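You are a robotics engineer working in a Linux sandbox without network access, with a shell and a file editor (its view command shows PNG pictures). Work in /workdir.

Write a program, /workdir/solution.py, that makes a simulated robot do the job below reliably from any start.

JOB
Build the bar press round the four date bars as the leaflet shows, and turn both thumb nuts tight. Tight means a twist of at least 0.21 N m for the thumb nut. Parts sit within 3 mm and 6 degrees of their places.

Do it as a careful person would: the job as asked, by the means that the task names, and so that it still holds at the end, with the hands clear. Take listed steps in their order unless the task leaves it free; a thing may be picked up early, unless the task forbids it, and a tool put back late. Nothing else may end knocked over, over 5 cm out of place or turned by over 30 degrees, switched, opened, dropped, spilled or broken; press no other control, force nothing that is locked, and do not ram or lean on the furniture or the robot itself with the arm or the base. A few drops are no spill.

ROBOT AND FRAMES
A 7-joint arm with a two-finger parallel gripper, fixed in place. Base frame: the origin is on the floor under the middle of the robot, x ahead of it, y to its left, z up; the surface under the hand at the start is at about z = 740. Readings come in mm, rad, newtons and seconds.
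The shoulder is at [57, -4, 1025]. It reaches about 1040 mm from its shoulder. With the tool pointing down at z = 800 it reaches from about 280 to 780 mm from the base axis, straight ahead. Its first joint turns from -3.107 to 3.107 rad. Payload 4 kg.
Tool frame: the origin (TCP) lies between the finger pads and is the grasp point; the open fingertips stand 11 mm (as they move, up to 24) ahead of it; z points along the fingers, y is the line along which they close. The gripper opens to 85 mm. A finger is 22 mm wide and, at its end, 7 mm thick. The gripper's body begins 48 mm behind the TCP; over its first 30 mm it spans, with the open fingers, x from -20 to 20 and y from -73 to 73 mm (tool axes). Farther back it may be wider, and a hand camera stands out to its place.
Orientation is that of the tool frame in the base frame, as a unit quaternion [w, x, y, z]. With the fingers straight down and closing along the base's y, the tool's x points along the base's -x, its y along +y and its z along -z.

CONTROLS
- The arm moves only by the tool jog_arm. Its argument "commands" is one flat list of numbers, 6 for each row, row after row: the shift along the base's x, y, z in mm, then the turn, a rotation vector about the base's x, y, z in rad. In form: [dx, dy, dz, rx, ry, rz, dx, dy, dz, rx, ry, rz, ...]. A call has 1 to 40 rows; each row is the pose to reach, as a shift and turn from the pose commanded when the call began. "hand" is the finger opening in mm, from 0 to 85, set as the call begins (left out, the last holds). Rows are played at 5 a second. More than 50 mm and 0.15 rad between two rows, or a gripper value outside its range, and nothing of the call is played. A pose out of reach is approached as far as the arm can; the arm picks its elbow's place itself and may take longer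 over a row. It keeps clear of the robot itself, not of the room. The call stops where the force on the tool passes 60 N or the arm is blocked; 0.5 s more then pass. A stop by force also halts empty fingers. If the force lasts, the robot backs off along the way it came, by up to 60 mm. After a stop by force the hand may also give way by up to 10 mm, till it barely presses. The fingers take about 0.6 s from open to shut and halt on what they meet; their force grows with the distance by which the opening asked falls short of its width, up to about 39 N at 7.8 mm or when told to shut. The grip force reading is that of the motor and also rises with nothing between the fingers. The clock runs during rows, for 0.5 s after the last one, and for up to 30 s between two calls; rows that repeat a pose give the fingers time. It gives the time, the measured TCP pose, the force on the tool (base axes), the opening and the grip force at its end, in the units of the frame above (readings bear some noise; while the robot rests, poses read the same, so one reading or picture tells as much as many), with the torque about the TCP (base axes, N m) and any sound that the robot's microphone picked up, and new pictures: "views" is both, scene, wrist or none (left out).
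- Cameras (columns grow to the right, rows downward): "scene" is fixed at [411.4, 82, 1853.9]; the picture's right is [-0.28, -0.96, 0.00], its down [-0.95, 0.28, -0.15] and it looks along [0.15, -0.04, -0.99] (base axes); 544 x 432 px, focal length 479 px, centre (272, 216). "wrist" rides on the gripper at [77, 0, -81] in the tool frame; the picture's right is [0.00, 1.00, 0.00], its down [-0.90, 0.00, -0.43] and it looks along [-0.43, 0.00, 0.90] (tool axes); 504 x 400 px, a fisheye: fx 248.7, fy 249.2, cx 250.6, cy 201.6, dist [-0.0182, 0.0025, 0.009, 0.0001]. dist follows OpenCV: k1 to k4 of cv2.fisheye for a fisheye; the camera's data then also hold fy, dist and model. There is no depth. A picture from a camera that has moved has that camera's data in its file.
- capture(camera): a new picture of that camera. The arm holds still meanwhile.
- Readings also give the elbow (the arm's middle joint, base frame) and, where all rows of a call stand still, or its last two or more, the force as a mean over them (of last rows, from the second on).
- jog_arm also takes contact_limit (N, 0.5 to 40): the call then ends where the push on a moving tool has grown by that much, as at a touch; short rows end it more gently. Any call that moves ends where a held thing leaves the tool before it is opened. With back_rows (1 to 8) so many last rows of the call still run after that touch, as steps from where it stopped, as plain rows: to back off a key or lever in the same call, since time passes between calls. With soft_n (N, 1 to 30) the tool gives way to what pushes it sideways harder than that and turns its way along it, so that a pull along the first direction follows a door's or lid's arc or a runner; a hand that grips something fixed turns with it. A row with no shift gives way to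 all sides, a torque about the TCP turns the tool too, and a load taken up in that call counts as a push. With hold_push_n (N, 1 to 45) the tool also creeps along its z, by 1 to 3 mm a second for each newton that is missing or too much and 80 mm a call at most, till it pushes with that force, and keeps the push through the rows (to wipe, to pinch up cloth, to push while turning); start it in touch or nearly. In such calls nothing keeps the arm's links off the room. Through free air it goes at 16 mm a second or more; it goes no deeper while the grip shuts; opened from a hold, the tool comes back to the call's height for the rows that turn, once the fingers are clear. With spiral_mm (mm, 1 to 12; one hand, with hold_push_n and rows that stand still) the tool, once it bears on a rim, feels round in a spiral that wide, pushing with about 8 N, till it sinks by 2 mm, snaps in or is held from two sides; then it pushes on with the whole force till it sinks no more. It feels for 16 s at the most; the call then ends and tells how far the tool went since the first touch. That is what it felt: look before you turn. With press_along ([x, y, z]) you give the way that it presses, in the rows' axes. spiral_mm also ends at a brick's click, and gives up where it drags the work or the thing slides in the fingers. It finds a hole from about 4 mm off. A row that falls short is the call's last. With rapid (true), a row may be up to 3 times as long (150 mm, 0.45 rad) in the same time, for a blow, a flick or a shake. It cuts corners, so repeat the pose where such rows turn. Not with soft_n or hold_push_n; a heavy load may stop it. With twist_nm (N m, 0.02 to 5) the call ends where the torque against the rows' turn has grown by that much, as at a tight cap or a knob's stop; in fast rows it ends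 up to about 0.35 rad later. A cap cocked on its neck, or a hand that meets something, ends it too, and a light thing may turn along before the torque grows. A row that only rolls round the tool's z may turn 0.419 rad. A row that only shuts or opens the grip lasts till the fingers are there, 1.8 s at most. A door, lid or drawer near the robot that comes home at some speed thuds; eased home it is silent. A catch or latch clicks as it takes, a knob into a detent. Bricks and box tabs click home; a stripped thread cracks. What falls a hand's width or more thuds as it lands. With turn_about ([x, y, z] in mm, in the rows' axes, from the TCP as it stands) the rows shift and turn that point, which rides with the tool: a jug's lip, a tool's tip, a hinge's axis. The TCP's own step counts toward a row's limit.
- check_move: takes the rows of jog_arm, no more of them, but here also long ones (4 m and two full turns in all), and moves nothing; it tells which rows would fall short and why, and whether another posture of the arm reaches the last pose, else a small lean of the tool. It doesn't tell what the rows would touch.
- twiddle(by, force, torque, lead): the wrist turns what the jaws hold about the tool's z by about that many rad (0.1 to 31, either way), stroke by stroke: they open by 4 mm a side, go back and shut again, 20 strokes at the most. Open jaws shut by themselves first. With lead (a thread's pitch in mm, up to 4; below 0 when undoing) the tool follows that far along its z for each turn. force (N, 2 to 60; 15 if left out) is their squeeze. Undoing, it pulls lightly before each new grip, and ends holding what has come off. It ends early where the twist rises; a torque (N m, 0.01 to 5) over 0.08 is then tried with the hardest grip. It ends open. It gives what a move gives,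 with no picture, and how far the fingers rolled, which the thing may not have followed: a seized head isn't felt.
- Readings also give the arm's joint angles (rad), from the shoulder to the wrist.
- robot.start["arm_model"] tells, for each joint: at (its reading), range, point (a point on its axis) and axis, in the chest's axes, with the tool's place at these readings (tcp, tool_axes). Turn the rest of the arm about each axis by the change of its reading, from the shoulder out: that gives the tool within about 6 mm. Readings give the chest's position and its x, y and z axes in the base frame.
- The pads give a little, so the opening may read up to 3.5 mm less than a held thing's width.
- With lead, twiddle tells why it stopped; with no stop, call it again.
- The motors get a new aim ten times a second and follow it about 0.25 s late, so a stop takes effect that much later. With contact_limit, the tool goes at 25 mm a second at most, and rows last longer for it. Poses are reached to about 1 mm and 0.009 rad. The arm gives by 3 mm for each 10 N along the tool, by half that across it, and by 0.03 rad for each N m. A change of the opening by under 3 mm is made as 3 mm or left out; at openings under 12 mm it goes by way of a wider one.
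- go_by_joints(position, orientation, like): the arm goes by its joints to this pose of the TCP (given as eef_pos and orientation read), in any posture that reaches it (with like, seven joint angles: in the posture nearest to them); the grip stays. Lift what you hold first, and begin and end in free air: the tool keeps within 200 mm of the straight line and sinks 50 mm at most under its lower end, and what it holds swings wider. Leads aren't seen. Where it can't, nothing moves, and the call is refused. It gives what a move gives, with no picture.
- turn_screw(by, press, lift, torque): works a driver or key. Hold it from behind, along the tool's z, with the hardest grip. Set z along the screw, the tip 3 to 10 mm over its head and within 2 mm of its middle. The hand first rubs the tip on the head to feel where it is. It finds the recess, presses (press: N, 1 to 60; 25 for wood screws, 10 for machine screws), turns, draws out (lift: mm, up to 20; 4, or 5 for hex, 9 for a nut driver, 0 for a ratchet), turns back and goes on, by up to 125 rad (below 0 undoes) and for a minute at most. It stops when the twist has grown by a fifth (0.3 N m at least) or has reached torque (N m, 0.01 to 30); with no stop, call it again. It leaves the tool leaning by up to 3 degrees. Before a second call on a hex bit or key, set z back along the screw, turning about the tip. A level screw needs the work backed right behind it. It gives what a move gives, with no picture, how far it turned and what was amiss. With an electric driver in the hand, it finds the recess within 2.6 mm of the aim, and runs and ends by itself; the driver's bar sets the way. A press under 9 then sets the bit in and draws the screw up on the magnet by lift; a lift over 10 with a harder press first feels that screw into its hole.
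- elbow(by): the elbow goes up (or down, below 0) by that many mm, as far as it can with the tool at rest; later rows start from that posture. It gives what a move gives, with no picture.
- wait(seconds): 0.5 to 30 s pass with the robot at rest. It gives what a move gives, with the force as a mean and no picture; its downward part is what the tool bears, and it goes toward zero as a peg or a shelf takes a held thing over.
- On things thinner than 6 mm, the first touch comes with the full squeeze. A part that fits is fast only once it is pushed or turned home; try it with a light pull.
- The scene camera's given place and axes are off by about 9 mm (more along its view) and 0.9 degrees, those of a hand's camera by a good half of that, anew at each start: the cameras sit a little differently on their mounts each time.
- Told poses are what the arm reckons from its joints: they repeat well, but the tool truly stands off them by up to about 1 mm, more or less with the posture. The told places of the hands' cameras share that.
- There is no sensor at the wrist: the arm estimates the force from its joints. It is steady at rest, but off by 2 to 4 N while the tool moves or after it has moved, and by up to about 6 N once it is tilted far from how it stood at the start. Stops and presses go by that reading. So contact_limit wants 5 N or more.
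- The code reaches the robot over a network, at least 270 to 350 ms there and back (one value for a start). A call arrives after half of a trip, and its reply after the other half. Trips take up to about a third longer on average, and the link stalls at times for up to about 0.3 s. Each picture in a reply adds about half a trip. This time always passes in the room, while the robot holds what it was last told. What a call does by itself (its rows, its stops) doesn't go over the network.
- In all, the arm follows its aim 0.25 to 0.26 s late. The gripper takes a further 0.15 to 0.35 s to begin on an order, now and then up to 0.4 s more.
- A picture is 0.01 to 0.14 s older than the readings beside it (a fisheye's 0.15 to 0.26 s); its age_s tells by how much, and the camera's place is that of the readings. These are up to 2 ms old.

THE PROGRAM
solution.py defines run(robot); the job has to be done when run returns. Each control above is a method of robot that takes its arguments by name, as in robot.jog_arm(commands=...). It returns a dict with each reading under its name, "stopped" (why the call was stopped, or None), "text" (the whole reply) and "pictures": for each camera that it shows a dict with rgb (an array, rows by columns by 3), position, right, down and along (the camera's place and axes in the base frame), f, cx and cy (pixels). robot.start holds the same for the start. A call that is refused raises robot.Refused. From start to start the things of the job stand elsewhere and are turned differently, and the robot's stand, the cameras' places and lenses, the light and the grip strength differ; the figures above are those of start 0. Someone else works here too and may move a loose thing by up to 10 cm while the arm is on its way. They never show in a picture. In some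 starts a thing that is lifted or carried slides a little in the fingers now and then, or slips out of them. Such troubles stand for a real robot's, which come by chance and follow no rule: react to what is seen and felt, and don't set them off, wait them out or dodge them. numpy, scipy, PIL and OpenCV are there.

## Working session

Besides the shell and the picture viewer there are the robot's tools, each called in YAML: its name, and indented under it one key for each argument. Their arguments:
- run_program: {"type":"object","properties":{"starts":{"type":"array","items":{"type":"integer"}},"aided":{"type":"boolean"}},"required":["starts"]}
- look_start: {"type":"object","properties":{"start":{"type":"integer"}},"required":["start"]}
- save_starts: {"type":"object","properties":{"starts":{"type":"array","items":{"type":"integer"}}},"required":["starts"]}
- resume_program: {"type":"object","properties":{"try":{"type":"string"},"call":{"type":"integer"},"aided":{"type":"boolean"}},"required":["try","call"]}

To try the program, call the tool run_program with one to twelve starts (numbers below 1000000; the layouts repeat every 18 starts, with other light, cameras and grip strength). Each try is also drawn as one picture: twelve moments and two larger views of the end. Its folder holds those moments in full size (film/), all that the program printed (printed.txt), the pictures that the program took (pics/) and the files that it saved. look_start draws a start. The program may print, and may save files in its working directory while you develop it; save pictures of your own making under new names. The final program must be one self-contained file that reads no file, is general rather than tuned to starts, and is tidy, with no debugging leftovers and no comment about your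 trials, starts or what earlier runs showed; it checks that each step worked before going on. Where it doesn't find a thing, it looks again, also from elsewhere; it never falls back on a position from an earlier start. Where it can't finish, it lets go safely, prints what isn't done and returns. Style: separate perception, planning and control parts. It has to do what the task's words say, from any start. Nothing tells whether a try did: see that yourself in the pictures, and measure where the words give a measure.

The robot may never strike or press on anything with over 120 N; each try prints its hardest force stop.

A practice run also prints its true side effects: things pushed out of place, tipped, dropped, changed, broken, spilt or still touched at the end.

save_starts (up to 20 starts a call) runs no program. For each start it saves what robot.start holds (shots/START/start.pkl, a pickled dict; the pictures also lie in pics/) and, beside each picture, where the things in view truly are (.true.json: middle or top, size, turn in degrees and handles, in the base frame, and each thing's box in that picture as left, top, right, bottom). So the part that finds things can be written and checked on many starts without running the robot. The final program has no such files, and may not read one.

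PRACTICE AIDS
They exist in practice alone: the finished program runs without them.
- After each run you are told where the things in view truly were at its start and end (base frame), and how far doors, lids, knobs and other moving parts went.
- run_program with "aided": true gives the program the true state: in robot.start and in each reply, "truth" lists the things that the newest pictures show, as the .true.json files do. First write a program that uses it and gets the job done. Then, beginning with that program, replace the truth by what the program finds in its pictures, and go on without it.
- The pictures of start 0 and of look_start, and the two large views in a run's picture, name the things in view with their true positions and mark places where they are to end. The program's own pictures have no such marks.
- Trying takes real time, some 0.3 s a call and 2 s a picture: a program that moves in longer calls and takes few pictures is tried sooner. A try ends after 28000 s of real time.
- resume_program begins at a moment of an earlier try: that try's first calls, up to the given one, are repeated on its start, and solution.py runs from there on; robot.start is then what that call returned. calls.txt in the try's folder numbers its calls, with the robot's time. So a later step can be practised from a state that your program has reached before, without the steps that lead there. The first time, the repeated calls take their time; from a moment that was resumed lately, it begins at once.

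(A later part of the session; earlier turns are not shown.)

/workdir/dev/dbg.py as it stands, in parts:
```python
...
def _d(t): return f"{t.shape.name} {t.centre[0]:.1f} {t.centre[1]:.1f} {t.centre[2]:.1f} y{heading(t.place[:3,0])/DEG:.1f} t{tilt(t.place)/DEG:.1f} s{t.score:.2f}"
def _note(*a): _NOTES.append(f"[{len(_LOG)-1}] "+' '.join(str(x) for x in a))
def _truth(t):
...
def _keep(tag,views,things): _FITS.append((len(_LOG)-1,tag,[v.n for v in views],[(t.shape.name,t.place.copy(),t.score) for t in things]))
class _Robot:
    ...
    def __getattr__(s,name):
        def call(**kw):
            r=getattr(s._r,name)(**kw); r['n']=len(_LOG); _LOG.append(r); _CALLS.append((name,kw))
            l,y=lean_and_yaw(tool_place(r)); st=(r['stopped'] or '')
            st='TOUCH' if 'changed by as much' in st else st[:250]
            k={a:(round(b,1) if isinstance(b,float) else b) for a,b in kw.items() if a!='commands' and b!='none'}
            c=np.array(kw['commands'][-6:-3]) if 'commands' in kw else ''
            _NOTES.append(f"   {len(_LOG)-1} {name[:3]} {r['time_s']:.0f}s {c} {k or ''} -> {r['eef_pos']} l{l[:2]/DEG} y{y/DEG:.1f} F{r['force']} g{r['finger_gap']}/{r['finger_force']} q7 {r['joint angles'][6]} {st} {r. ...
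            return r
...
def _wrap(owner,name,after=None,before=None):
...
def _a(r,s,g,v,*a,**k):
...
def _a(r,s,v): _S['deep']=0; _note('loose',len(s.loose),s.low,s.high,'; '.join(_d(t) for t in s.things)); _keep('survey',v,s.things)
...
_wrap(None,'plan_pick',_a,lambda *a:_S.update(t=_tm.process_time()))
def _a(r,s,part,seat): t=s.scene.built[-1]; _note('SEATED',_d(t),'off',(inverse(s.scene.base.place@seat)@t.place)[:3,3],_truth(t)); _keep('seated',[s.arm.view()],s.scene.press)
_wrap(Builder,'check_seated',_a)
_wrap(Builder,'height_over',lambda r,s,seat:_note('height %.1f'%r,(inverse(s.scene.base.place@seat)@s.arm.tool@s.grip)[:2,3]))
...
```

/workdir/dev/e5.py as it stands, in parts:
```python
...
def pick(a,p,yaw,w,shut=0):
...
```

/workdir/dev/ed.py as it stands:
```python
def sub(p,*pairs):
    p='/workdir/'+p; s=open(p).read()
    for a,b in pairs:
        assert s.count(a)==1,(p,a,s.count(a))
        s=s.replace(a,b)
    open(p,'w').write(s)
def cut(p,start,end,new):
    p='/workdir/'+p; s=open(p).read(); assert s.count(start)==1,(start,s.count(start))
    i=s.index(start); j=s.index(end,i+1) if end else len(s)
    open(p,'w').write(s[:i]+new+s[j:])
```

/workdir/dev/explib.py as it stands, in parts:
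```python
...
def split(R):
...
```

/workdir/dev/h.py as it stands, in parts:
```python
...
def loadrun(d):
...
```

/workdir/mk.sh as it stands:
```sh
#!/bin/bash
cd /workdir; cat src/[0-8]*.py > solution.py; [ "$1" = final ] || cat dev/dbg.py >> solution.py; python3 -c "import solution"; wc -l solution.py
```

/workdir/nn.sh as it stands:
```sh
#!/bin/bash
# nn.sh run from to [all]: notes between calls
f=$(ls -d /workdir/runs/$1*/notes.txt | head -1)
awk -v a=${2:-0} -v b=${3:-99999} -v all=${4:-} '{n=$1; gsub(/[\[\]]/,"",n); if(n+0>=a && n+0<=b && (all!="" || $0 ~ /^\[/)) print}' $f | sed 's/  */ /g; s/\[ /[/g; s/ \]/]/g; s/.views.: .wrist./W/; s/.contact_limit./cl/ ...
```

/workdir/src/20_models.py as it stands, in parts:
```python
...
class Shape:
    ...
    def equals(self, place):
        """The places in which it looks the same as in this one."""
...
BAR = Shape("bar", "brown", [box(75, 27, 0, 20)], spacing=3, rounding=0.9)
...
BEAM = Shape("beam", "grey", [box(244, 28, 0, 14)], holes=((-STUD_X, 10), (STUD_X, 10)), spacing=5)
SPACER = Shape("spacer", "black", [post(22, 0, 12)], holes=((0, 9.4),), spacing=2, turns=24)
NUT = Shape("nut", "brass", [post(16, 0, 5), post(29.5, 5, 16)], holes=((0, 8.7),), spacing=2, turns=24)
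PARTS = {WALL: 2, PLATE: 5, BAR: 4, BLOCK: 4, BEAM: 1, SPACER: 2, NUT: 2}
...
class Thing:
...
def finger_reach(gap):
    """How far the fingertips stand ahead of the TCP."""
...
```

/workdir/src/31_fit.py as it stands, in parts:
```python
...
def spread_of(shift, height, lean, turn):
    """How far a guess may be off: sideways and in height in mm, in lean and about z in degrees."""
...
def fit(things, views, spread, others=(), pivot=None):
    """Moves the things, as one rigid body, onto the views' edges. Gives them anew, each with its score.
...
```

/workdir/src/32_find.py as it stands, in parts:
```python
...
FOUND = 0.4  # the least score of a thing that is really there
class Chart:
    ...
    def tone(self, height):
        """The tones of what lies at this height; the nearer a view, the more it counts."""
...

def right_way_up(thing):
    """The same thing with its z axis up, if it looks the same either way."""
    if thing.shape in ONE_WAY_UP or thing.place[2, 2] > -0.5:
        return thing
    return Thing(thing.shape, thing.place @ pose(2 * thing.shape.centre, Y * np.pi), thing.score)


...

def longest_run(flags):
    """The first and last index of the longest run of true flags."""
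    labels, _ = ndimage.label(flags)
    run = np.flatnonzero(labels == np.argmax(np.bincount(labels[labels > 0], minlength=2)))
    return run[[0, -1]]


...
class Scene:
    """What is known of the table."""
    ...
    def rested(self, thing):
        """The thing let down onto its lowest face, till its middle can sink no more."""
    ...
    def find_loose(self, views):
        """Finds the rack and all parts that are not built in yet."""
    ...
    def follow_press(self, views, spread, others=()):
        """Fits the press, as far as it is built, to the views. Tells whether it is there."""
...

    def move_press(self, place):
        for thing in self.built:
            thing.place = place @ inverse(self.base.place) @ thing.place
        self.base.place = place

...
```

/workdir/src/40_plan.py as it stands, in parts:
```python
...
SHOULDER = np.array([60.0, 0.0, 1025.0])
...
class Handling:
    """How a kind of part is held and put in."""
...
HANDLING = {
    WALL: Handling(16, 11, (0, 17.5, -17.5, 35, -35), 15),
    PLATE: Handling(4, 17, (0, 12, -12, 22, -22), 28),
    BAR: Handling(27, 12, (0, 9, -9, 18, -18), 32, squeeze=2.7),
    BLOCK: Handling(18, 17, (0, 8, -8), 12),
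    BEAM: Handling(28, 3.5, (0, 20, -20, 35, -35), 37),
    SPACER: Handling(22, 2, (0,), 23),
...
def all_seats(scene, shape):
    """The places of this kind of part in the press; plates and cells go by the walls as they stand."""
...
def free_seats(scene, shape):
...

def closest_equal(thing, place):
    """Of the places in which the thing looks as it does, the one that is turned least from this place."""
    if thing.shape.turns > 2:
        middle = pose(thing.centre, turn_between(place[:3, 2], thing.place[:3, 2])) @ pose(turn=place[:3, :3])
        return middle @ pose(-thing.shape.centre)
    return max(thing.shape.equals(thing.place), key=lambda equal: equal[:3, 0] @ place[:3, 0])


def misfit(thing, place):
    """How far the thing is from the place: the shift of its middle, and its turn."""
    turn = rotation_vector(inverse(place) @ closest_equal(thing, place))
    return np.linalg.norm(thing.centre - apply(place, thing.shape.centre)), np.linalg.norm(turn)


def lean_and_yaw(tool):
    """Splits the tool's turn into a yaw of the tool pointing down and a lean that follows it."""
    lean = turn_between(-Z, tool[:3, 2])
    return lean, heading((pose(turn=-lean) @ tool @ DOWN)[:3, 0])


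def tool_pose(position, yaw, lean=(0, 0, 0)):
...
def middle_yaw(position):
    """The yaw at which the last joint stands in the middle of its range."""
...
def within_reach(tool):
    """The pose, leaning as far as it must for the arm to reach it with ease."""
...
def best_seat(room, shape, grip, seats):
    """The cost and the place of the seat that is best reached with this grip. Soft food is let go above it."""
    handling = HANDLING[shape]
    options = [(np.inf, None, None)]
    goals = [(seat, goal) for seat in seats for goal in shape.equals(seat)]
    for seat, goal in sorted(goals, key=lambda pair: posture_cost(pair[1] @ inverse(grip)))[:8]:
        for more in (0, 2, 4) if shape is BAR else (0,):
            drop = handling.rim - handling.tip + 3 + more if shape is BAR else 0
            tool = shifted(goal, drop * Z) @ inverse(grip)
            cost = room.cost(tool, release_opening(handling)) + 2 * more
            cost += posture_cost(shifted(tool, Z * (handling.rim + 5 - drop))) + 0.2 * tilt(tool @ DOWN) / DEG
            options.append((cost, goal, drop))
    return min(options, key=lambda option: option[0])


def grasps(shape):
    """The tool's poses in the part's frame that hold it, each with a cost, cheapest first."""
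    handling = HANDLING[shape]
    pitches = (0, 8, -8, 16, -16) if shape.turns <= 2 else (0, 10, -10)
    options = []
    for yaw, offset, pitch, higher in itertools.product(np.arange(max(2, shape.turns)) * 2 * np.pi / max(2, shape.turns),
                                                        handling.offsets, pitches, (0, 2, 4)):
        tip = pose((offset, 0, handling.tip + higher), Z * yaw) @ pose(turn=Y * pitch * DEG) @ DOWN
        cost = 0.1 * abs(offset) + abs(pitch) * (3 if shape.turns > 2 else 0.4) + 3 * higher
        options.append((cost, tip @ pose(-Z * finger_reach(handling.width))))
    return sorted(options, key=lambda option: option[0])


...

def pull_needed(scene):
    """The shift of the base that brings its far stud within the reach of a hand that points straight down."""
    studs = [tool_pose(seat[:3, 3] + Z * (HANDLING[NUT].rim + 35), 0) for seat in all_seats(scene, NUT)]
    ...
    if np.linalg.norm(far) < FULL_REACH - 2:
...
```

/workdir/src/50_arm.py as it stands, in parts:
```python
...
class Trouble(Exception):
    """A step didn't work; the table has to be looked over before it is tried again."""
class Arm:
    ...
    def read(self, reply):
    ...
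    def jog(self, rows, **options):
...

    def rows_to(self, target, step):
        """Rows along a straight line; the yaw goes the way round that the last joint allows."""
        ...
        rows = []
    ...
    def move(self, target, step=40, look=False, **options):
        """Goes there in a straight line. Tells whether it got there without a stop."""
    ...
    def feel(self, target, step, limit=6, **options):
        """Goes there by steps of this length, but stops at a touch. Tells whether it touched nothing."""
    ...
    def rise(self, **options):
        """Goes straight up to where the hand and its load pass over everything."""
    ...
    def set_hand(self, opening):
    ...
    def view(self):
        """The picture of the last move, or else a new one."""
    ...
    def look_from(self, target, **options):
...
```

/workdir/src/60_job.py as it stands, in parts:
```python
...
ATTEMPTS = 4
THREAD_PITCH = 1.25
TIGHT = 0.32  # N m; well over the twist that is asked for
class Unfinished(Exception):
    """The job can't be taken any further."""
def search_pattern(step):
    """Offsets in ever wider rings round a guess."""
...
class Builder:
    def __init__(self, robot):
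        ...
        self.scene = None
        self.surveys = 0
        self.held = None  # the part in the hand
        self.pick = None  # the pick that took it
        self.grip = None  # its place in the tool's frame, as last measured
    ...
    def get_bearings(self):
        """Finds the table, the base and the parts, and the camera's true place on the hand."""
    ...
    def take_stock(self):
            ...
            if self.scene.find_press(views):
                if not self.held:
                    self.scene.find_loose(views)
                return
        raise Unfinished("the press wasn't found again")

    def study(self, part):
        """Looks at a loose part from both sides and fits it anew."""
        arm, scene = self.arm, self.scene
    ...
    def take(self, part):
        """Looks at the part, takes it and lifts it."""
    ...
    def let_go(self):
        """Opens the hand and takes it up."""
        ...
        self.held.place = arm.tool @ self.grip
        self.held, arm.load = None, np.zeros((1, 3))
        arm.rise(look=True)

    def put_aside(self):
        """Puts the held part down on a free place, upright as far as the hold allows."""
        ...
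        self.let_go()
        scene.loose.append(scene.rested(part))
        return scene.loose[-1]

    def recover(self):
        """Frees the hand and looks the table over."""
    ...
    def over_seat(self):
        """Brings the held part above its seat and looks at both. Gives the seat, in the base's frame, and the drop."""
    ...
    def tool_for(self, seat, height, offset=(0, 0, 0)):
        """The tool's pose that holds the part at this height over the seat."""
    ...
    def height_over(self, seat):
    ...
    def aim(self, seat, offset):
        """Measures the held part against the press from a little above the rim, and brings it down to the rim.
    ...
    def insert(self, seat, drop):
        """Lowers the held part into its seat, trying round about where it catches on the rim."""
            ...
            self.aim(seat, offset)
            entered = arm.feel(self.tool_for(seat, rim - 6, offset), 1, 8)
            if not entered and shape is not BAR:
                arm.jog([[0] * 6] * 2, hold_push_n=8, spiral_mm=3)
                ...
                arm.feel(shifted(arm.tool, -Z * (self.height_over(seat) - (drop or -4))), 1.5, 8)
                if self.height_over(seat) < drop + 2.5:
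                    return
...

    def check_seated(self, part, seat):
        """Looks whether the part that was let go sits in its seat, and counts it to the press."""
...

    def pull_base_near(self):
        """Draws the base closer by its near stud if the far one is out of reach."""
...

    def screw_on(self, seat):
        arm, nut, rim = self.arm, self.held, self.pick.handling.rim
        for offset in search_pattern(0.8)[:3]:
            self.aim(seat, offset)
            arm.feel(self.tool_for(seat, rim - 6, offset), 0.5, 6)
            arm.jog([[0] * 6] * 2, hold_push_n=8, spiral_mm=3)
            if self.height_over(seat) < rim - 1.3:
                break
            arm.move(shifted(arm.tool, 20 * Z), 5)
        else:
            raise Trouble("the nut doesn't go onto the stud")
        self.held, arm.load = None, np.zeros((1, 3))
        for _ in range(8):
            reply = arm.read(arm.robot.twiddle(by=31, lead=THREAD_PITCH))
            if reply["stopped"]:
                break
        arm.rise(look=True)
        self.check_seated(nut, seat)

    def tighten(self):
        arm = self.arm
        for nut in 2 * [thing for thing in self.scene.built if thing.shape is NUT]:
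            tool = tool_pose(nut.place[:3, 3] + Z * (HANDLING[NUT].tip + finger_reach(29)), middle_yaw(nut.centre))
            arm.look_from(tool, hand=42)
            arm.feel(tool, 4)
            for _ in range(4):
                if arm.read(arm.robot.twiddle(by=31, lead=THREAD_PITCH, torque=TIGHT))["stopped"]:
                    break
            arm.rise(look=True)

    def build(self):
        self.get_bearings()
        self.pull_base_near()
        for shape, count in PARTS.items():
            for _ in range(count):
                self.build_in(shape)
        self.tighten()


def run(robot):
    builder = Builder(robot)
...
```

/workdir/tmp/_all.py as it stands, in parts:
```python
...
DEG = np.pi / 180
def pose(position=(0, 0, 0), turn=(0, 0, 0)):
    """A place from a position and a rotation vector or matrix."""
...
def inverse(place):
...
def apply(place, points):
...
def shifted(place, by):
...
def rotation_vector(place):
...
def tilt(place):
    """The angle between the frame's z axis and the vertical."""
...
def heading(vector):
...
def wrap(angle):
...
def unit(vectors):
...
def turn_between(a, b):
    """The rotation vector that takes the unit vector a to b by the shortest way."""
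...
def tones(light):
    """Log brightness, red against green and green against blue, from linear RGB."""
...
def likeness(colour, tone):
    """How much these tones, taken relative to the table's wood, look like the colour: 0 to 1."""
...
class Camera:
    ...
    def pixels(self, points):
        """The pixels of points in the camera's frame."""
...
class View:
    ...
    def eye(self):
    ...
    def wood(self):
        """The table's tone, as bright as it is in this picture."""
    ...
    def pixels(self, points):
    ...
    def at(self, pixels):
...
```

View /workdir/tmp/a.png

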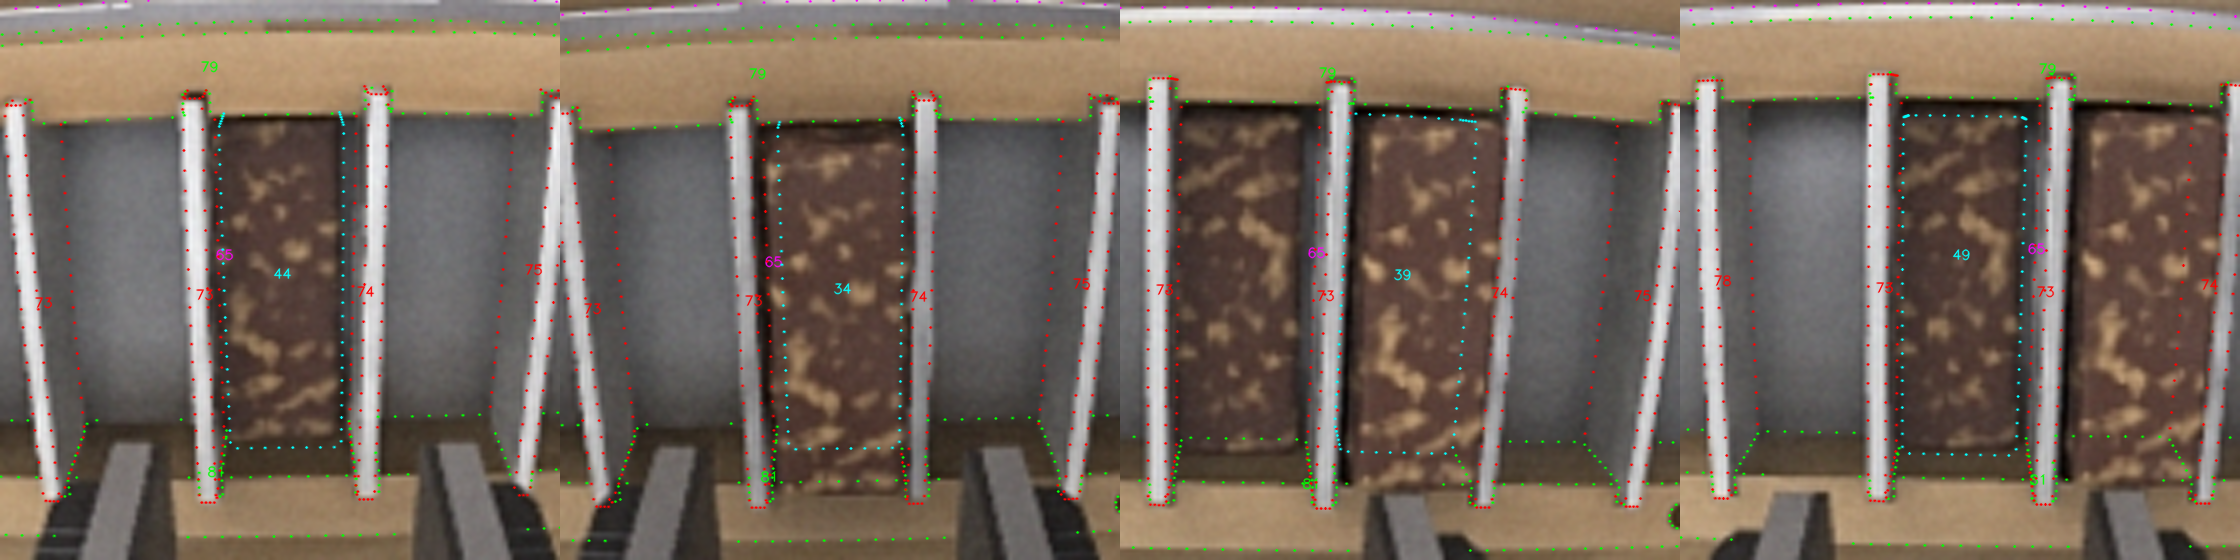

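```bash
cd /workdir/dev; python3 - <<'E'
from ed import *
sub('src/32_find.py',('def longest_run(flags):','''def speckle_height(views, seat, x):
    """The height over the seat at which two views show the same speckles round x, or None if they show none."""
    heights = np.arange(8, 56, 0.5)
    patch = np.stack(np.meshgrid(x + np.arange(-12, 12.1), np.arange(-7, 7.1), 0), -1).reshape(-1, 3)
    points = apply(seat, patch + heights[:, None, None] * Z)
    one, two = [tones(view.at(view.pixels(points))) - view.wood() for view in views]
    brown = likeness("brown", one).mean(1)
    one, two = [unit(tone[..., 0] - tone[..., 0].mean(1, keepdims=True)) for tone in (one, two)]
    match = (one * two).sum(1) * (brown > 0.3)
    return heights[match.argmax()] if match.max() > 0.7 else None


def longest_run(flags):'''),
('    def move_press(self, place):','''    def seated(self, shape, seat, views):
        """The part that two views show sitting in this seat, or None."""
        guess = Thing(shape, seat)
        if shape is BAR:  # its edges lie in the shade of its cell
            heights = [speckle_height(views, seat, x) for x in (-18, 18)]
            return guess if all(height and abs(height - BAR.size[2]) < 3.5 for height in heights) else None
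        seated = fit([guess], views, spread_of(0.7, 0.3, 0.3, 0.7), self.press)[0]
        free = fit([guess], views, spread_of(2, 5, 5, 3), self.press)[0]
        shift, turn = misfit(free, seat)
        askew = free.score > seated.score + 0.1 and (shift > 3 or turn > 5 * DEG)
        return None if askew or seated.score < FOUND else seated

    def move_press(self, place):'''),
('def right_way_up(thing):','''def closest_equal(thing, place):
    """Of the places in which the thing looks as it does, the one that is turned least from this place."""
    if thing.shape.turns > 2:
        middle = pose(thing.centre, turn_between(place[:3, 2], thing.place[:3, 2])) @ pose(turn=place[:3, :3])
        return middle @ pose(-thing.shape.centre)
    return max(thing.shape.equals(thing.place), key=lambda equal: equal[:3, 0] @ place[:3, 0])


def misfit(thing, place):
    """How far the thing is from the place: the shift of its middle, and its turn."""
    turn = rotation_vector(inverse(place) @ closest_equal(thing, place))
    return np.linalg.norm(thing.centre - apply(place, thing.shape.centre)), np.linalg.norm(turn)


def right_way_up(thing):'''))
cut('src/40_plan.py','def closest_equal(thing, place):','def lean_and_yaw(tool):','')
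sub('src/40_plan.py',
('Handling(16, 11, (0, 17.5, -17.5, 35, -35), 15)','Handling(16, 4, (0, 17.5, -17.5, 35, -35), 15)'),
('Handling(4, 17, (0, 12, -12, 22, -22), 28)','Handling(4, 12.5, (0, 6, -6, 12, -12, 22, -22), 28)'),
('Handling(27, 12, (0, 9, -9, 18, -18), 32, squeeze=2.7)','Handling(27, 8, (0, 6, -6, 12, -12, 18, -18), 32, squeeze=2.7)'),
('Handling(18, 17, (0, 8, -8), 12)','Handling(18, 14.5, (0, 8, -8), 12)'),
('Handling(28, 3.5, (0, 20, -20, 35, -35), 37)','Handling(28, 2.5, (0, 20, -20, 35, -35), 37)'),
('handling.rim - handling.tip + 3 + more','handling.rim - handling.tip + 2.5 + more'),
('(0, 8, -8, 16, -16) if','(0, 8, -8, 16, -16, 24, -24) if'),
('handling.offsets, pitches, (0, 2, 4)):','handling.offsets, pitches, (0, 2, 4, 7)):'),
('cost = 0.1 * abs(offset) + abs(pitch) * (3 if shape.turns > 2 else 0.4) + 3 * higher','cost = 0.3 * abs(offset) + abs(pitch) * (3 if shape.turns > 2 else 0.25) + 1.5 * higher'),
('def pull_needed(scene):','''def pair_of_poses(tool):
    """This pose and one that looks at the same spot from more straight above."""
    return tool, within_reach(shifted(tool, -60 * unit(tool[:3, 0] * (1, 1, 0))))


def pull_needed(scene):'''))
cut('src/60_job.py','    def check_seated(self, part, seat):','    def pull_base_near(self):','''    def count_in(self, shape, tool):
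        """Looks at the free seats for this kind of part from above, and counts what sits there to the press."""
        scene, before = self.scene, len(self.scene.built)
        views = [self.arm.look_from(tool) for tool in pair_of_poses(tool)]
        guesses = [Thing(shape, seat) for seat in free_seats(scene, shape)]
        scene.follow_press(views, spread_of(1.5, 0.3, 0.1, 0.7), guesses)
        for seat in free_seats(scene, shape):
            part = scene.seated(shape, seat, views)
            if part is not None:
                scene.built.append(part)
        return len(scene.built) > before

    def build_in(self, shape):
        """Takes one part of this kind and builds it in, or sets it up so that it can be."""
        parts = sorted((thing for thing in self.scene.loose if thing.shape is shape),
                       key=lambda thing: np.linalg.norm(thing.centre - SHOULDER) + 500 * tilt(thing.place))
        if not parts:
            raise Trouble(f"no {shape.name} is to be seen")
        self.take(parts[self.setbacks // 2 % len(parts)])
        seat, drop = self.over_seat() if self.pick.turn_over is None else (None, None)
        if seat is None:
            return self.put_aside()
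        if shape is NUT:
            self.screw_on(seat)
        else:
            self.insert(seat, drop)
            self.let_go()
        if not self.count_in(shape, self.arm.tool):
            raise Trouble(f"the {shape.name} doesn't sit in its place")

''')
cut('src/60_job.py','    def screw_on(self, seat):','def run(robot):','''    def screw_on(self, seat):
        """Sets the held nut on its stud and runs it down till it bears lightly."""
        arm, rim = self.arm, self.pick.handling.rim
        for offset in search_pattern(0.8)[:4]:
            self.aim(seat, offset)
            arm.feel(self.tool_for(seat, rim - 6, offset), 0.5, 6)
            if self.height_over(seat) > rim - 1.5:
                arm.jog([[0] * 6] * 2, hold_push_n=8, spiral_mm=2)
            if self.height_over(seat) < rim - 1.5:
                break
            arm.move(shifted(arm.tool, 20 * Z), 5)
        else:
            raise Trouble("the nut doesn't go onto the stud")
        self.held, arm.load = None, np.zeros((1, 3))
        for _ in range(8):
            if arm.twiddle(by=31, lead=THREAD_PITCH)["stopped"]:
                break
        arm.set_hand(42)
        arm.rise()

    def tighten(self):
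        arm = self.arm
        for nut in 2 * [thing for thing in self.scene.built if thing.shape is NUT]:
            tool = tool_pose(nut.place[:3, 3] + Z * (HANDLING[NUT].tip + finger_reach(29)), middle_yaw(nut.centre))
            arm.look_from(tool, hand=42)
            arm.feel(tool, 4)
            for _ in range(4):
                if arm.twiddle(by=31, lead=THREAD_PITCH, torque=TIGHT)["stopped"]:
                    break
            arm.set_hand(42)
            arm.rise(look=True)

    def next_shape(self):
        built = [thing.shape for thing in self.scene.built]
        return next((shape for shape, count in PARTS.items() if built.count(shape) < count), None)

    def build(self):
        self.get_bearings()
        self.pull_base_near()
        while self.next_shape():
            shape, built = self.next_shape(), len(self.scene.built)
            try:
                self.build_in(shape)
            except Trouble as trouble:
                print(f"{trouble}; looking again")
                self.recover()
            self.setbacks = 0 if len(self.scene.built) > built else self.setbacks + 1
            if self.setbacks >= ATTEMPTS:
                raise Unfinished(f"a {shape.name} isn't built in")
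        self.tighten()


''')
sub('src/60_job.py',
('        self.surveys = 0\n','        self.surveys = 0\n        self.setbacks = 0  # since the last part went in\n'),
('''                if not self.held:
                    self.scene.find_loose(views)
''','''                if not self.held:
                    base = self.scene.base
                    yaw = min(heading(base.place[:3, 1]) + np.array([0, np.pi]),
                              key=lambda yaw: abs(wrap(yaw - middle_yaw(base.centre))))
                    self.count_in(self.next_shape(), within_reach(tool_pose(base.centre, yaw)))
                    self.scene.find_loose(views)
'''),
('        self.held, arm.load = None, np.zeros((1, 3))\n        arm.rise(look=True)\n\n    def put_aside','        self.held, arm.load = None, np.zeros((1, 3))\n        arm.rise()\n\n    def put_aside'),
('        scene.loose.append(scene.rested(part))\n        return scene.loose[-1]\n','        scene.loose.append(scene.rested(part))\n'),
('''            if not entered and shape is not BAR:''','''            if not entered and shape in (SPACER, BEAM):'''),
('''                if self.height_over(seat) < drop + 2.5:''','''                if self.height_over(seat) < max(drop + 2.5, min(rim - 8, 8)):'''),
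('arm.feel(self.tool_for(seat, rim - 6, offset), 1, 8)','arm.feel(self.tool_for(seat, max(drop, rim - 6), offset), 1, 8)'),
)
sub('src/50_arm.py',('    def rows_to(self, target, step):','''    def twiddle(self, **options):
        return self.read(self.robot.twiddle(**options))

    def rows_to(self, target, step):'''))
sub('dev/dbg.py',('''def _a(r,s,part,seat): t=s.scene.built[-1]; _note('SEATED',_d(t),'off',(inverse(s.scene.base.place@seat)@t.place)[:3,3],_truth(t)); _keep('seated',[s.arm.view()],s.scene.press)
_wrap(Builder,'check_seated',_a)''','''def _a(t,s,shape,seat,v):
    if t is not None: _note('SEATED',_d(t),'off',(inverse(seat)@t.place)[:3,3],_truth(t)); _keep('seated',v,s.press+[t])
_wrap(Scene,'seated',_a)
_wrap(None,'speckle_height',lambda r,*a: r and _note('speckle',r))'''),
("{r.get('fingers rolled','')}\")","{r.get('fingers rolled','')}\"+(' TEXT '+' '.join(l for l in r['text'].split('\\n') if not l.startswith(('time_s','eef','orient','force','finger_','joint','elbow','chest','truth')))[:400] if name=='twiddle' or 'spiral_mm' in kw else ''))"))
E
cd ..; ./mk.sh; cd dev; python3 - <<'E'
from h import *
cam,V,L,C,F=loadrun('014_start7')
press=[t for n,tag,ns,t in F if tag=='press' and n==147][0]
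sc=Scene(None,None,[],press[0],built=press[1:])
for pair in ((147,151),(147,155),(189,190),(215,216)):
  print([V[n].eye[:3,3].round() for n in pair],[[speckle_height([V[n] for n in pair],s,x) for x in (-18,18)] for s in all_seats(sc,BAR)])
print(L[147]['text'][:600])
E
```

```text
1707 solution.py
[array([578.,  46., 968.]), array([ 750.,  154., 1031.])] [[np.float64(20.0), np.float64(20.0)], [None, None], [None, None], [None, None]]
[array([578.,  46., 968.]), array([ 521.,  -87., 1030.])] [[np.float64(19.5), np.float64(19.5)], [None, None], [None, None], [None, None]]
[array([580.,  45., 967.]), array([ 490.,   97., 1030.])] [[np.float64(39.5), np.float64(39.5)], [None, None], [None, None], [None, None]]
[array([553.,  87., 976.]), array([ 519.,   90., 1060.])] [[np.float64(38.5), np.float64(39.0)], [np.float64(18.5), np.float64(19.0)], [None, None], [None, None]]
time_s: 409.1
eef_pos: [507.7, 58.9, 878.9]
orientation: [0.005, 0.995, -0.099, 0.019]
force: [1.7, -0.5, -1.5]
mean force: [1.6, 0.0, -1.17]
torque: [0.17, 0.15, -0.06]
finger_gap: 32.5
finger_force: 0.1
joint angles: [-0.134, 0.545, -0.403, 1.768, 0.302, 0.857, -0.606]
elbow: [273.1, -34.9, 1385.9]
joints allow a turn about the tool's z of: [3.665, -4.363]
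chest position: [-0.0, -0.1, 1024.8]
chest axes: [[1.0, 0.0, 0.0], [0.0, 1.0, 0.0], [0.0, 0.0, 1.0]]
```

run_program:
  starts: [7,6,3]
  aided: true

```text
start 7: the program ran to its end; ended at 282 s after 83 calls; force stops 0; side effects: none; picture: runs/015_start7/film.png
truly, at the start (base frame, mm): press base middle [509.0, 77.0, 791.0], turned -101.0 degrees; grooved wall middle [637.0, 367.0, 762.0], turned -91.0 degrees; grooved wall middle [684.0, 367.0, 762.0], turned 89.0 degrees; parting plate middle [555.0, 456.0, 764.0], turned -91.0 degrees; parting plate middle [555.0, 412.0, 764.0], turned -91.0 degrees; parting plate middle [554.0, 368.0, 764.0], turned -91.0 degrees; parting plate middle [554.0, 324.0, 764.0], turned -91.0 degrees; parting plate middle [553.0, 280.0, 764.0], turned -91.0 degrees; date bar middle [502.0, 508.0, 754.0], turned 89.0 degrees; pressing block middle [389.0, -142.0, 764.0], turned 85.0 degrees; date bar middle [627.0, 501.0, 756.0], turned 76.0 degrees; pressing block middle [453.0, -235.0, 765.0], turned 168.0 degrees; date bar middle [441.0, 342.0, 758.0], turned -91.0 degrees; pressing block middle [389.0, -332.0, 764.0], turned 111.0 degrees; date bar middle [440.0, 286.0, 758.0], turned -91.0 degrees; pressing block middle [483.0, -330.0, 765.0], turned -42.0 degrees
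truly, at the end (base frame, mm): press base middle [509.0, 77.0, 791.0], turned -101.0 degrees; grooved wall middle [462.0, 86.0, 765.0], turned -100.0 degrees; grooved wall middle [621.0, 131.0, 748.0], turned 85.0 degrees; parting plate middle [555.0, 456.0, 764.0], turned -91.0 degrees; parting plate middle [555.0, 412.0, 764.0], turned -91.0 degrees; parting plate middle [554.0, 368.0, 764.0], turned -91.0 degrees; parting plate middle [554.0, 324.0, 764.0], turned -91.0 degrees; parting plate middle [553.0, 280.0, 764.0], turned -91.0 degrees; date bar middle [502.0, 508.0, 754.0], turned 89.0 degrees; pressing block middle [389.0, -142.0, 764.0], turned 85.0 degrees; date bar middle [627.0, 501.0, 756.0], turned 76.0 degrees; pressing block middle [453.0, -235.0, 765.0], turned 168.0 degrees; date bar middle [441.0, 342.0, 758.0], turned -91.0 degrees; pressing block middle [389.0, -332.0, 764.0], turned 111.0 degrees; date bar middle [440.0, 286.0, 758.0], turned -91.0 degrees; pressing block middle [483.0, -330.0, 765.0], turned -42.0 degrees
the arm didn't get there: stopped in row 9: the held thing left the tool; the commanded pose is now the measured one; looking again
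no wall is to be seen; looking again
no wall is to be seen; looking again
no wall is to be seen; looking again
Not finished: a wall isn't built in
calls 84 pics 68 robot s 281.9 real 289 cpu 76

start 6: the program ran to its end; ended at 1998 s after 544 calls; force stops 0; side effects: none; picture: runs/015_start6/film.png
truly, at the start (base frame, mm): press base middle [523.0, 38.0, 791.0], turned 154.0 degrees; grooved wall middle [641.0, 320.0, 762.0], turned -90.0 degrees; grooved wall middle [688.0, 320.0, 762.0], turned 90.0 degrees; parting plate middle [558.0, 408.0, 764.0], turned -90.0 degrees; parting plate middle [558.0, 364.0, 764.0], turned -90.0 degrees; parting plate middle [558.0, 320.0, 764.0], turned -90.0 degrees; parting plate middle [558.0, 276.0, 764.0], turned -90.0 degrees; parting plate middle [558.0, 232.0, 764.0], turned -90.0 degrees; date bar middle [506.0, 463.0, 750.0], turned -89.0 degrees; pressing block middle [439.0, -187.0, 765.0], turned -85.0 degrees; date bar middle [463.0, 384.0, 758.0], turned -25.0 degrees; pressing block middle [541.0, -242.0, 765.0], turned -4.0 degrees; date bar middle [445.0, 292.0, 758.0], turned -90.0 degrees; pressing block middle [402.0, -294.0, 765.0], turned -82.0 degrees; date bar middle [445.0, 236.0, 758.0], turned -90.0 degrees; pressing block middle [449.0, -409.0, 763.0], turned -66.0 degrees
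truly, at the end (base frame, mm): press base middle [524.0, 38.0, 791.0], turned 155.0 degrees; grooved wall middle [544.0, 81.0, 765.0], turned 155.0 degrees; grooved wall middle [503.0, -6.0, 765.0], turned -26.0 degrees; parting plate middle [587.0, 7.0, 767.0], turned -25.0 degrees; parting plate middle [461.0, 68.0, 767.0], turned -25.0 degrees; parting plate middle [555.0, 22.0, 767.0], turned -25.0 degrees; parting plate middle [524.0, 38.0, 767.0], turned -25.0 degrees; parting plate middle [492.0, 54.0, 767.0], turned -25.0 degrees; pressing block middle [475.0, 60.0, 788.0], turned -25.0 degrees; pressing block middle [508.0, 46.0, 788.0], turned 155.0 degrees; pressing block middle [571.0, 17.0, 788.0], turned -25.0 degrees; pressing block middle [541.0, 31.0, 788.0], turned -25.0 degrees; press bridge middle [524.0, 38.0, 818.0], turned -25.0 degrees; spacer collar middle [426.0, 83.0, 841.0], turned -57.0 degrees; spacer collar middle [621.0, -9.0, 821.0], turned 43.0 degrees; thumb nut middle [621.0, -9.0, 836.0], turned 114.0 degrees
the nut doesn't go onto the stud; looking again
the nut doesn't go onto the stud; looking again
the nut doesn't go onto the stud; looking again
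the nut doesn't go onto the stud; looking again
Not finished: a nut isn't built in
calls 545 pics 241 robot s 1998.0 real 2714 cpu 107

start 3: the program ran to its end; ended at 2148 s after 606 calls; force stops 0; side effects: none; picture: runs/015_start3/film.png
truly, at the start (base frame, mm): press base middle [471.0, 87.0, 791.0], turned -54.0 degrees; grooved wall middle [598.0, 350.0, 762.0], turned -94.0 degrees; grooved wall middle [638.0, 370.0, 762.0], turned 90.0 degrees; parting plate middle [508.0, 458.0, 764.0], turned -90.0 degrees; parting plate middle [508.0, 414.0, 764.0], turned -90.0 degrees; parting plate middle [508.0, 370.0, 764.0], turned -90.0 degrees; parting plate middle [508.0, 326.0, 764.0], turned -90.0 degrees; parting plate middle [508.0, 282.0, 764.0], turned -90.0 degrees; date bar middle [406.0, 436.0, 758.0], turned 97.0 degrees; pressing block middle [394.0, -164.0, 765.0], turned -86.0 degrees; date bar middle [437.0, 517.0, 750.0], turned 89.0 degrees; pressing block middle [361.0, -230.0, 765.0], turned 108.0 degrees; date bar middle [395.0, 342.0, 758.0], turned -90.0 degrees; pressing block middle [402.0, -280.0, 765.0], turned -86.0 degrees; date bar middle [395.0, 286.0, 758.0], turned -90.0 degrees; pressing block middle [406.0, -338.0, 765.0], turned -86.0 degrees
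truly, at the end (base frame, mm): press base middle [471.0, 87.0, 791.0], turned -54.0 degrees; grooved wall middle [510.0, 116.0, 765.0], turned 126.0 degrees; grooved wall middle [432.0, 60.0, 765.0], turned -54.0 degrees; parting plate middle [512.0, 30.0, 767.0], turned -54.0 degrees; parting plate middle [430.0, 144.0, 767.0], turned -54.0 degrees; parting plate middle [491.0, 60.0, 767.0], turned -54.0 degrees; parting plate middle [472.0, 88.0, 767.0], turned -54.0 degrees; parting plate middle [451.0, 116.0, 767.0], turned -54.0 degrees; pressing block middle [441.0, 131.0, 788.0], turned -54.0 degrees; pressing block middle [461.0, 103.0, 788.0], turned 126.0 degrees; pressing block middle [481.0, 75.0, 788.0], turned -54.0 degrees; pressing block middle [501.0, 47.0, 788.0], turned -54.0 degrees; press bridge middle [472.0, 88.0, 818.0], turned -54.0 degrees; spacer collar middle [535.0, 0.0, 820.0], turned -73.0 degrees; spacer collar middle [408.0, 175.0, 842.0], turned -59.0 degrees; thumb nut middle [359.0, 202.0, 748.0], turned 84.0 degrees
the wall isn't held as it should be (opening 0.0 mm); looking again
the nut doesn't sit in its place; looking again
the nut doesn't go onto the stud; looking again
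the nut doesn't go onto the stud; looking again
the nut doesn't go onto the stud; looking again
the nut doesn't go onto the stud; looking again
Not finished: a nut isn't built in
calls 607 pics 276 robot s 2147.6 real 3091 cpu 137
```

```bash
cd /workdir; for r in 015_start6 015_start3 015_start7; do echo == $r; ./nn.sh $r | grep "=====\|TROUBLE\|SEATED\|SLID" | sed 's/=====/=/; s/ | true/ T/' | awk '/ = /{printf "%s ",$0; next}{print}' | cut -c1-150; done; ./nn.sh 015_start7 33 45 a | cut -c1-200
```

```text
== 015_start6
[16] = wall [34] SEATED wall 544.0 81.4 764.6 y154.4 t0.3 s0.76 off [-0.27 0.13 0.04] T d[0.02 0.4 -0.36] y155 t0
[34] = wall [52] SEATED wall 502.9 -5.8 764.6 y-25.9 t0.1 s0.81 off [0.58 -0.43 -0.1] T d[-0.08 0.15 -0.42] y-26 t0
[52] = plate [70] SEATED plate 492.4 53.2 766.6 y-115.1 t0.2 s0.74 off [-0.58 0.15 -0.12] T d[0.45 0.16 -0.43] y-25 t0
[70] = plate [88] SEATED plate 524.3 37.9 766.7 y-115.1 t0.2 s0.72 off [-0.61 0.5 -0.05] T d[0.29 -0.13 -0.28] y-25 t0
[88] = plate [106] SEATED plate 555.2 22.0 766.6 y-115.1 t0.2 s0.72 off [0.41 0.29 -0.16] T d[0.24 0.03 -0.35] y-25 t0
[106] = plate [124] SEATED plate 460.8 67.6 766.6 y-115.5 t0.2 s0.74 off [0.31 0.48 -0.15] T d[-0.16 -0.37 -0.41] y-25 t0
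[124] = plate [142] SEATED plate 587.6 7.3 766.7 y-115.4 t0.3 s0.72 off [-0.04 0.82 -0.24] T d[0.57 0.31 -0.31] y-25 t0
[142] = bar [160] SEATED bar 508.1 45.3 760.7 y-115.3 t0.3 s0.00 off [0. 0. 0.] T d[1.07 -1.73 -0.27] y-26 t0
[160] = bar [178] SEATED bar 539.5 30.1 760.7 y-115.3 t0.2 s0.00 off [0. 0. 0.] T d[0.5 0.09 -0.27] y-25 t0
[178] = bar [196] SEATED bar 476.4 60.2 760.5 y-115.3 t0.3 s0.00 off [0. 0. 0.] T d[-0.64 -0.79 -0.51] y-26 t0
[196] = bar [214] SEATED bar 570.9 15.1 760.9 y-115.3 t0.2 s0.00 off [0. 0. 0.] T d[-0.11 0.07 -0.1] y-26 t0
[214] = block [223] held SLID block 475.5 59.1 870.2 y64.8 t1.8 s0.62 d [-1.69 -0.07 2.33] [0.3 1.82 -0.05] T d[-0.49 -0.91 -2.82] y-25 t0
[234] SEATED block 476.7 59.4 787.9 y-115.5 t0.9 s0.50 off [0.25 1.08 0.17] T d[0.72 -1.55 -4.13] y-25 t6
[234] = block [252] SEATED block 570.5 15.5 787.6 y-115.3 t0.2 s0.46 off [-0.13 -0.71 -0.07] T d[-1.52 -0.52 -0.38] y-25 t0
[252] = block [263] held SLID block 539.5 29.9 871.2 y-115.5 t1.6 s0.57 d [-0.57 0.09 1.68] [-0.02 1.83 0.11] T d[-0.5 -1.12 -1.83] y155 t1
[273] SEATED block 509.4 44.8 787.6 y-115.4 t0.4 s0.48 off [-0.29 1.51 -0.2] T d[1.43 -1.19 -0.42] y155 t0
[273] = block [282] held SLID block 538.4 29.5 871.1 y64.9 t2.6 s0.57 d [-1.35 0.08 0.67] [0.22 2.19 -0.04] T d[-0.63 -1.51 -1.9] y-25 t1
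[293] SEATED block 541.0 29.3 787.8 y-115.5 t0.7 s0.56 off [-0.09 1.69 -0.01] T d[0.01 -1.67 -0.2] y-26 t0
[293] = beam [312] SEATED beam 523.4 38.9 811.9 y154.4 t0.1 s0.66 off [0.26 -0.77 -0.1] | ?
[312] = spacer [329] SEATED spacer 426.4 84.2 825.2 y154.4 t0.1 s0.56 off [-0.63 -0.06 0.06] | ?
[329] = spacer [346] SEATED spacer 621.7 -8.8 825.1 y154.2 t0.1 s0.57 off [-0.67 -0.43 -0.13] | ?
[346] = nut [367] SEATED nut 621.3 -9.5 838.1 y154.6 t0.1 s0.66 off [-0.51 0.97 -1.38] | ?
[367] = nut [396] TROUBLE the nut doesn't go onto the stud
[411] = nut [440] TROUBLE the nut doesn't go onto the stud
[455] = nut [484] TROUBLE the nut doesn't go onto the stud
[499] = nut [519] held SLID nut 427.1 84.5 864.9 y-100.8 t1.2 s0.78 d [-0.17 0.11 -3.54] [0.16 -1.42 0.] | ?
[529] TROUBLE the nut doesn't go onto the stud
== 015_start3
[16] = wall [24] TROUBLE the wall isn't held as it should be (opening 0.0 mm)
[35] = wall [54] SEATED wall 510.2 116.4 764.1 y125.2 t0.2 s0.77 off [0.38 0.11 -0.37] T d[0.17 0.41 -0.85] y125 t0
[54] = wall [74] SEATED wall 432.8 59.7 764.5 y-54.5 t0.3 s0.78 off [0.39 0.29 -0.52] T d[0.83 0.69 -0.48] y-54 t0
[74] = plate [92] SEATED plate 452.3 116.4 766.7 y-143.8 t0.1 s0.79 off [-0.87 0.41 -0.21] T d[1.32 0.38 -0.32] y-54 t0
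[92] = plate [110] SEATED plate 472.5 88.5 766.8 y-143.8 t0.1 s0.80 off [-1.14 -0.26 -0.16] T d[0.49 0.53 -0.24] y-54 t0
[110] = plate [128] SEATED plate 492.9 59.8 766.5 y-143.8 t0.1 s0.77 off [-0.98 0.06 -0.16] T d[0.94 0.8 -0.46] y-54 t0
[128] = plate [146] SEATED plate 431.1 144.8 767.0 y-143.7 t0.1 s0.69 off [-0.09 0.12 -0.1] T d[1.14 0.76 -0.05] y-54 t0
[146] = plate [164] SEATED plate 512.6 30.7 767.0 y-143.5 t0.3 s0.72 off [-0.16 -0.06 -0.04] T d[0.55 0.74 -0.04] y-54 t0
[164] = bar [182] SEATED bar 461.3 101.9 760.7 y-143.9 t0.1 s0.00 off [0. 0. 0.] T d[0.33 -0.15 -0.28] y-53 t0
[182] = bar [200] SEATED bar 481.6 73.4 760.6 y-143.9 t0.1 s0.00 off [0. 0. 0.] T d[-1.36 1.39 -0.36] y-53 t0
[200] = bar [218] SEATED bar 440.9 130.4 760.8 y-143.9 t0.1 s0.00 off [0. 0. 0.] T d[0.9 -0.61 -0.17] y125 t0
[218] = bar [236] SEATED bar 502.0 44.7 760.6 y-143.9 t0.1 s0.00 off [0. 0. 0.] T d[0.03 0.69 -0.42] y127 t0
[236] = block [252] held SLID block 441.3 130.8 810.2 y36.1 t3.1 s0.73 d [-1.38 0.16 1.49] [-0.17 2.79 0.16] T d[-0.66 -0.16 -1.77] y-54 t2
[285] SEATED block 440.8 131.5 787.6 y-143.9 t0.2 s0.54 off [-0.66 -1.03 -0.31] T d[-0.18 1.51 -0.38] y-54 t0
[285] = block [294] held SLID block 459.9 100.8 870.4 y35.8 t1.8 s0.59 d [-1.41 0.07 1.95] [0.09 1.69 0.05] T d[-0.1 -0.22 -2.55] y126 t0
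[305] SEATED block 461.7 100.4 787.4 y-143.7 t0.3 s0.59 off [0.31 1.36 -0.25] T d[-0.31 -0.56 -0.6] y126 t0
[305] = block [315] held SLID block 480.6 72.5 809.7 y36.2 t1.2 s0.69 d [-1.18 0.12 1.65] [0.03 1.68 0.03] T d[-0.4 -0.46 -2.34] y-54 t0
[324] SEATED block 480.7 74.1 787.4 y-143.9 t0.6 s0.52 off [0.38 -1.27 -0.35] T d[-1.3 0.09 -0.65] y-54 t0
[324] = block [333] held SLID block 500.5 44.2 870.8 y35.9 t1.7 s0.58 d [-1.5 0.15 2.52] [-0. 1.41 -0.02] T d[-0.49 -0.83 -2.24] y-54 t1
[344] SEATED block 501.1 45.5 787.2 y-144.0 t0.5 s0.56 off [0.04 -1.21 -0.12] T d[-0.88 -0.54 -0.8] y-54 t0
[344] = beam [362] SEATED beam 471.9 87.9 811.6 y125.4 t0.2 s0.71 off [-0.23 -0.86 -0.37] | ?
[362] = spacer [379] SEATED spacer 408.0 175.0 824.8 y125.6 t0.1 s0.61 off [-0.25 0.41 0.01] | ?
[379] = spacer [396] SEATED spacer 535.1 -0.0 824.5 y125.7 t0.1 s0.57 off [0.13 -0.58 0.01] | ?
[396] = nut [416] TROUBLE the nut doesn't sit in its place
[426] SEATED nut 533.9 1.7 837.7 y125.7 t0.3 s0.77 off [1.61 -0.71 -1.1] | ?
[426] = nut [451] held SLID nut 407.5 174.6 861.7 y80.9 t3.3 s0.82 d [-0.23 0.11 0.14] [0.17 3.28 -0.01] | ?
[456] TROUBLE the nut doesn't go onto the stud
[471] = nut [500] TROUBLE the nut doesn't go onto the stud
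[515] = nut [547] TROUBLE the nut doesn't go onto the stud
[562] = nut [591] TROUBLE the nut doesn't go onto the stud
== 015_start7
[16] = wall [34] SEATED wall 462.1 85.9 764.6 y-100.4 t0.3 s0.82 off [-0.69 0.91 -0.07] T d[0.15 -0.05 -0.42] y-100 t0
[34] = wall [43] TROUBLE the arm didn't get there: stopped in row 9: the held thing left the tool; the commanded pose is now the measured one
[53] = wall [53] TROUBLE no wall is to be seen
[63] = wall [63] TROUBLE no wall is to be seen
[73] = wall [73] TROUBLE no wall is to be seen
 33 jog 112s [0. 0. 0.] {W} -> [461.8, 85.7, 878.8] l[0. -0.] y-100.3 F[0.7, -0.7, -0.1] g22.0/0.1 q7 0.592 
 34 jog 114s [-10.83 -58.93 -0.1] {W} -> [451.2, 27.1, 878.4] l[0. -0.] y-100.3 F[0.1, 3.2, -1.6] g22.0/0.1 q7 0.707 
[34] press True moved [-0.52 0.05 -0.06] base 508.3 76.6 790.9 y79.4 t0.1 s0.66
[34] SEATED wall 462.1 85.9 764.6 y-100.4 t0.3 s0.82 off [-0.69 0.91 -0.07] | true d[0.15 -0.05 -0.42] y-100 t0
[34] ===== wall
 35 jog 118s [173.43 325.75 0.09] {W, 'hand': 60} -> [624.8, 353.0, 878.5] l[-0.16 0.] y-90.6 F[1.0, 1.4, -0.6] g60.0/0.1 q7 0.73 
 36 jog 120s [119.82 -1.69 6.59] {W, 'hand': 60} -> [744.5, 350.8, 885.1] l[6.59 -12.7] y-90.7 F[0.3, -0.5, -0.5] g60.0/0.0 q7 0.881 
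[36] settle wall 685.0 366.1 761.2 y89.1 t0.0 s0.70 | true d[0.99 -0.95 -0.79] y89 t0
[36] plan cost 6.0 open 36 at [0. 0. 4.] lean 0.0 tool lean 5.0 None 0.3s
 37 jog 122s [-63.95 15.34 -4.3] {'hand': 35.7} -> [680.9, 366.0, 881.5] l[0.29 -5.19] y-90.8 F[-0.2, -0.4, -1.2] g36.0/0.0 q7 0.833 
 38 jog 126s [-0.35 0.14 -73.34] {W, cl: 8} -> [680.6, 366.4, 807.8] l[-0.2 -4.86] y-90.9 F[1.6, -0.8, 0.9] g36.0/0.0 q7 0.78 
[38] settle wall 684.9 366.2 761.4 y89.2 t0.1 s0.70 | true d[0.93 -0.83 -0.57] y89 t0
 39 jog 130s [2.73 -0.2 -32.19] {cl: 6} -> [682.8, 366.0, 774.8] l[-0.12 -4.78] y-90.9 F[0.1, 0.1, 1.0] g36.0/0.0 q7 0.766 
 40 jog 132s [0. 0. 0.] {'hand': 0.0} -> [682.9, 366.1, 775.2] l[-0.2 -4.86] y-90.9 F[0.5, 0.8, 1.6] g15.9/34.3 q7 0.766 
 41 jog 134s [0. 0. 20.] -> [682.8, 366.7, 795.5] l[-0.2 -4.86] y-90.9 F[-0.4, -1.0, 0.2] g15.9/34.8 q7 0.778 
 42 jog 136s [0. 0. 89.04] -> [682.6, 366.4, 885.0] l[-0.2 -4.86] y-90.9 F[2.1, 1.3, -0.1] g15.9/34.6 q7 0.857 
 43 jog 139s [-127.13 -298.69 -0.96] {W} -> [558.9, 75.9, 883.5] l[-0.13 -0.56] y-100.3 F[-0.5, 0.2, 0.2] g0.0/27.1 q7 0.712 stopped in row 9: the held thing left the tool; the commanded pos
[43] TROUBLE the arm didn't get there: stopped in row 9: the held thing left the tool; the commanded pose is now the measured one
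 44 jog 142s [-114.03 77.84 60.5] {W, 'hand': 85} -> [444.6, 154.3, 944.4] l[-0.23 -0.11] y179.8 F[1.1, -0.9, -0.9] g85.3/0.0 q7 -0.658 
 45 jog 145s [0.27 259.44 -0.4] {W, 'hand': 85} -> [445.1, 413.4, 943.9] l[0.34 0.] y-179.7 F[1.7, 0.7, 0.2] g85.3/0.0 q7 -1.066 
```

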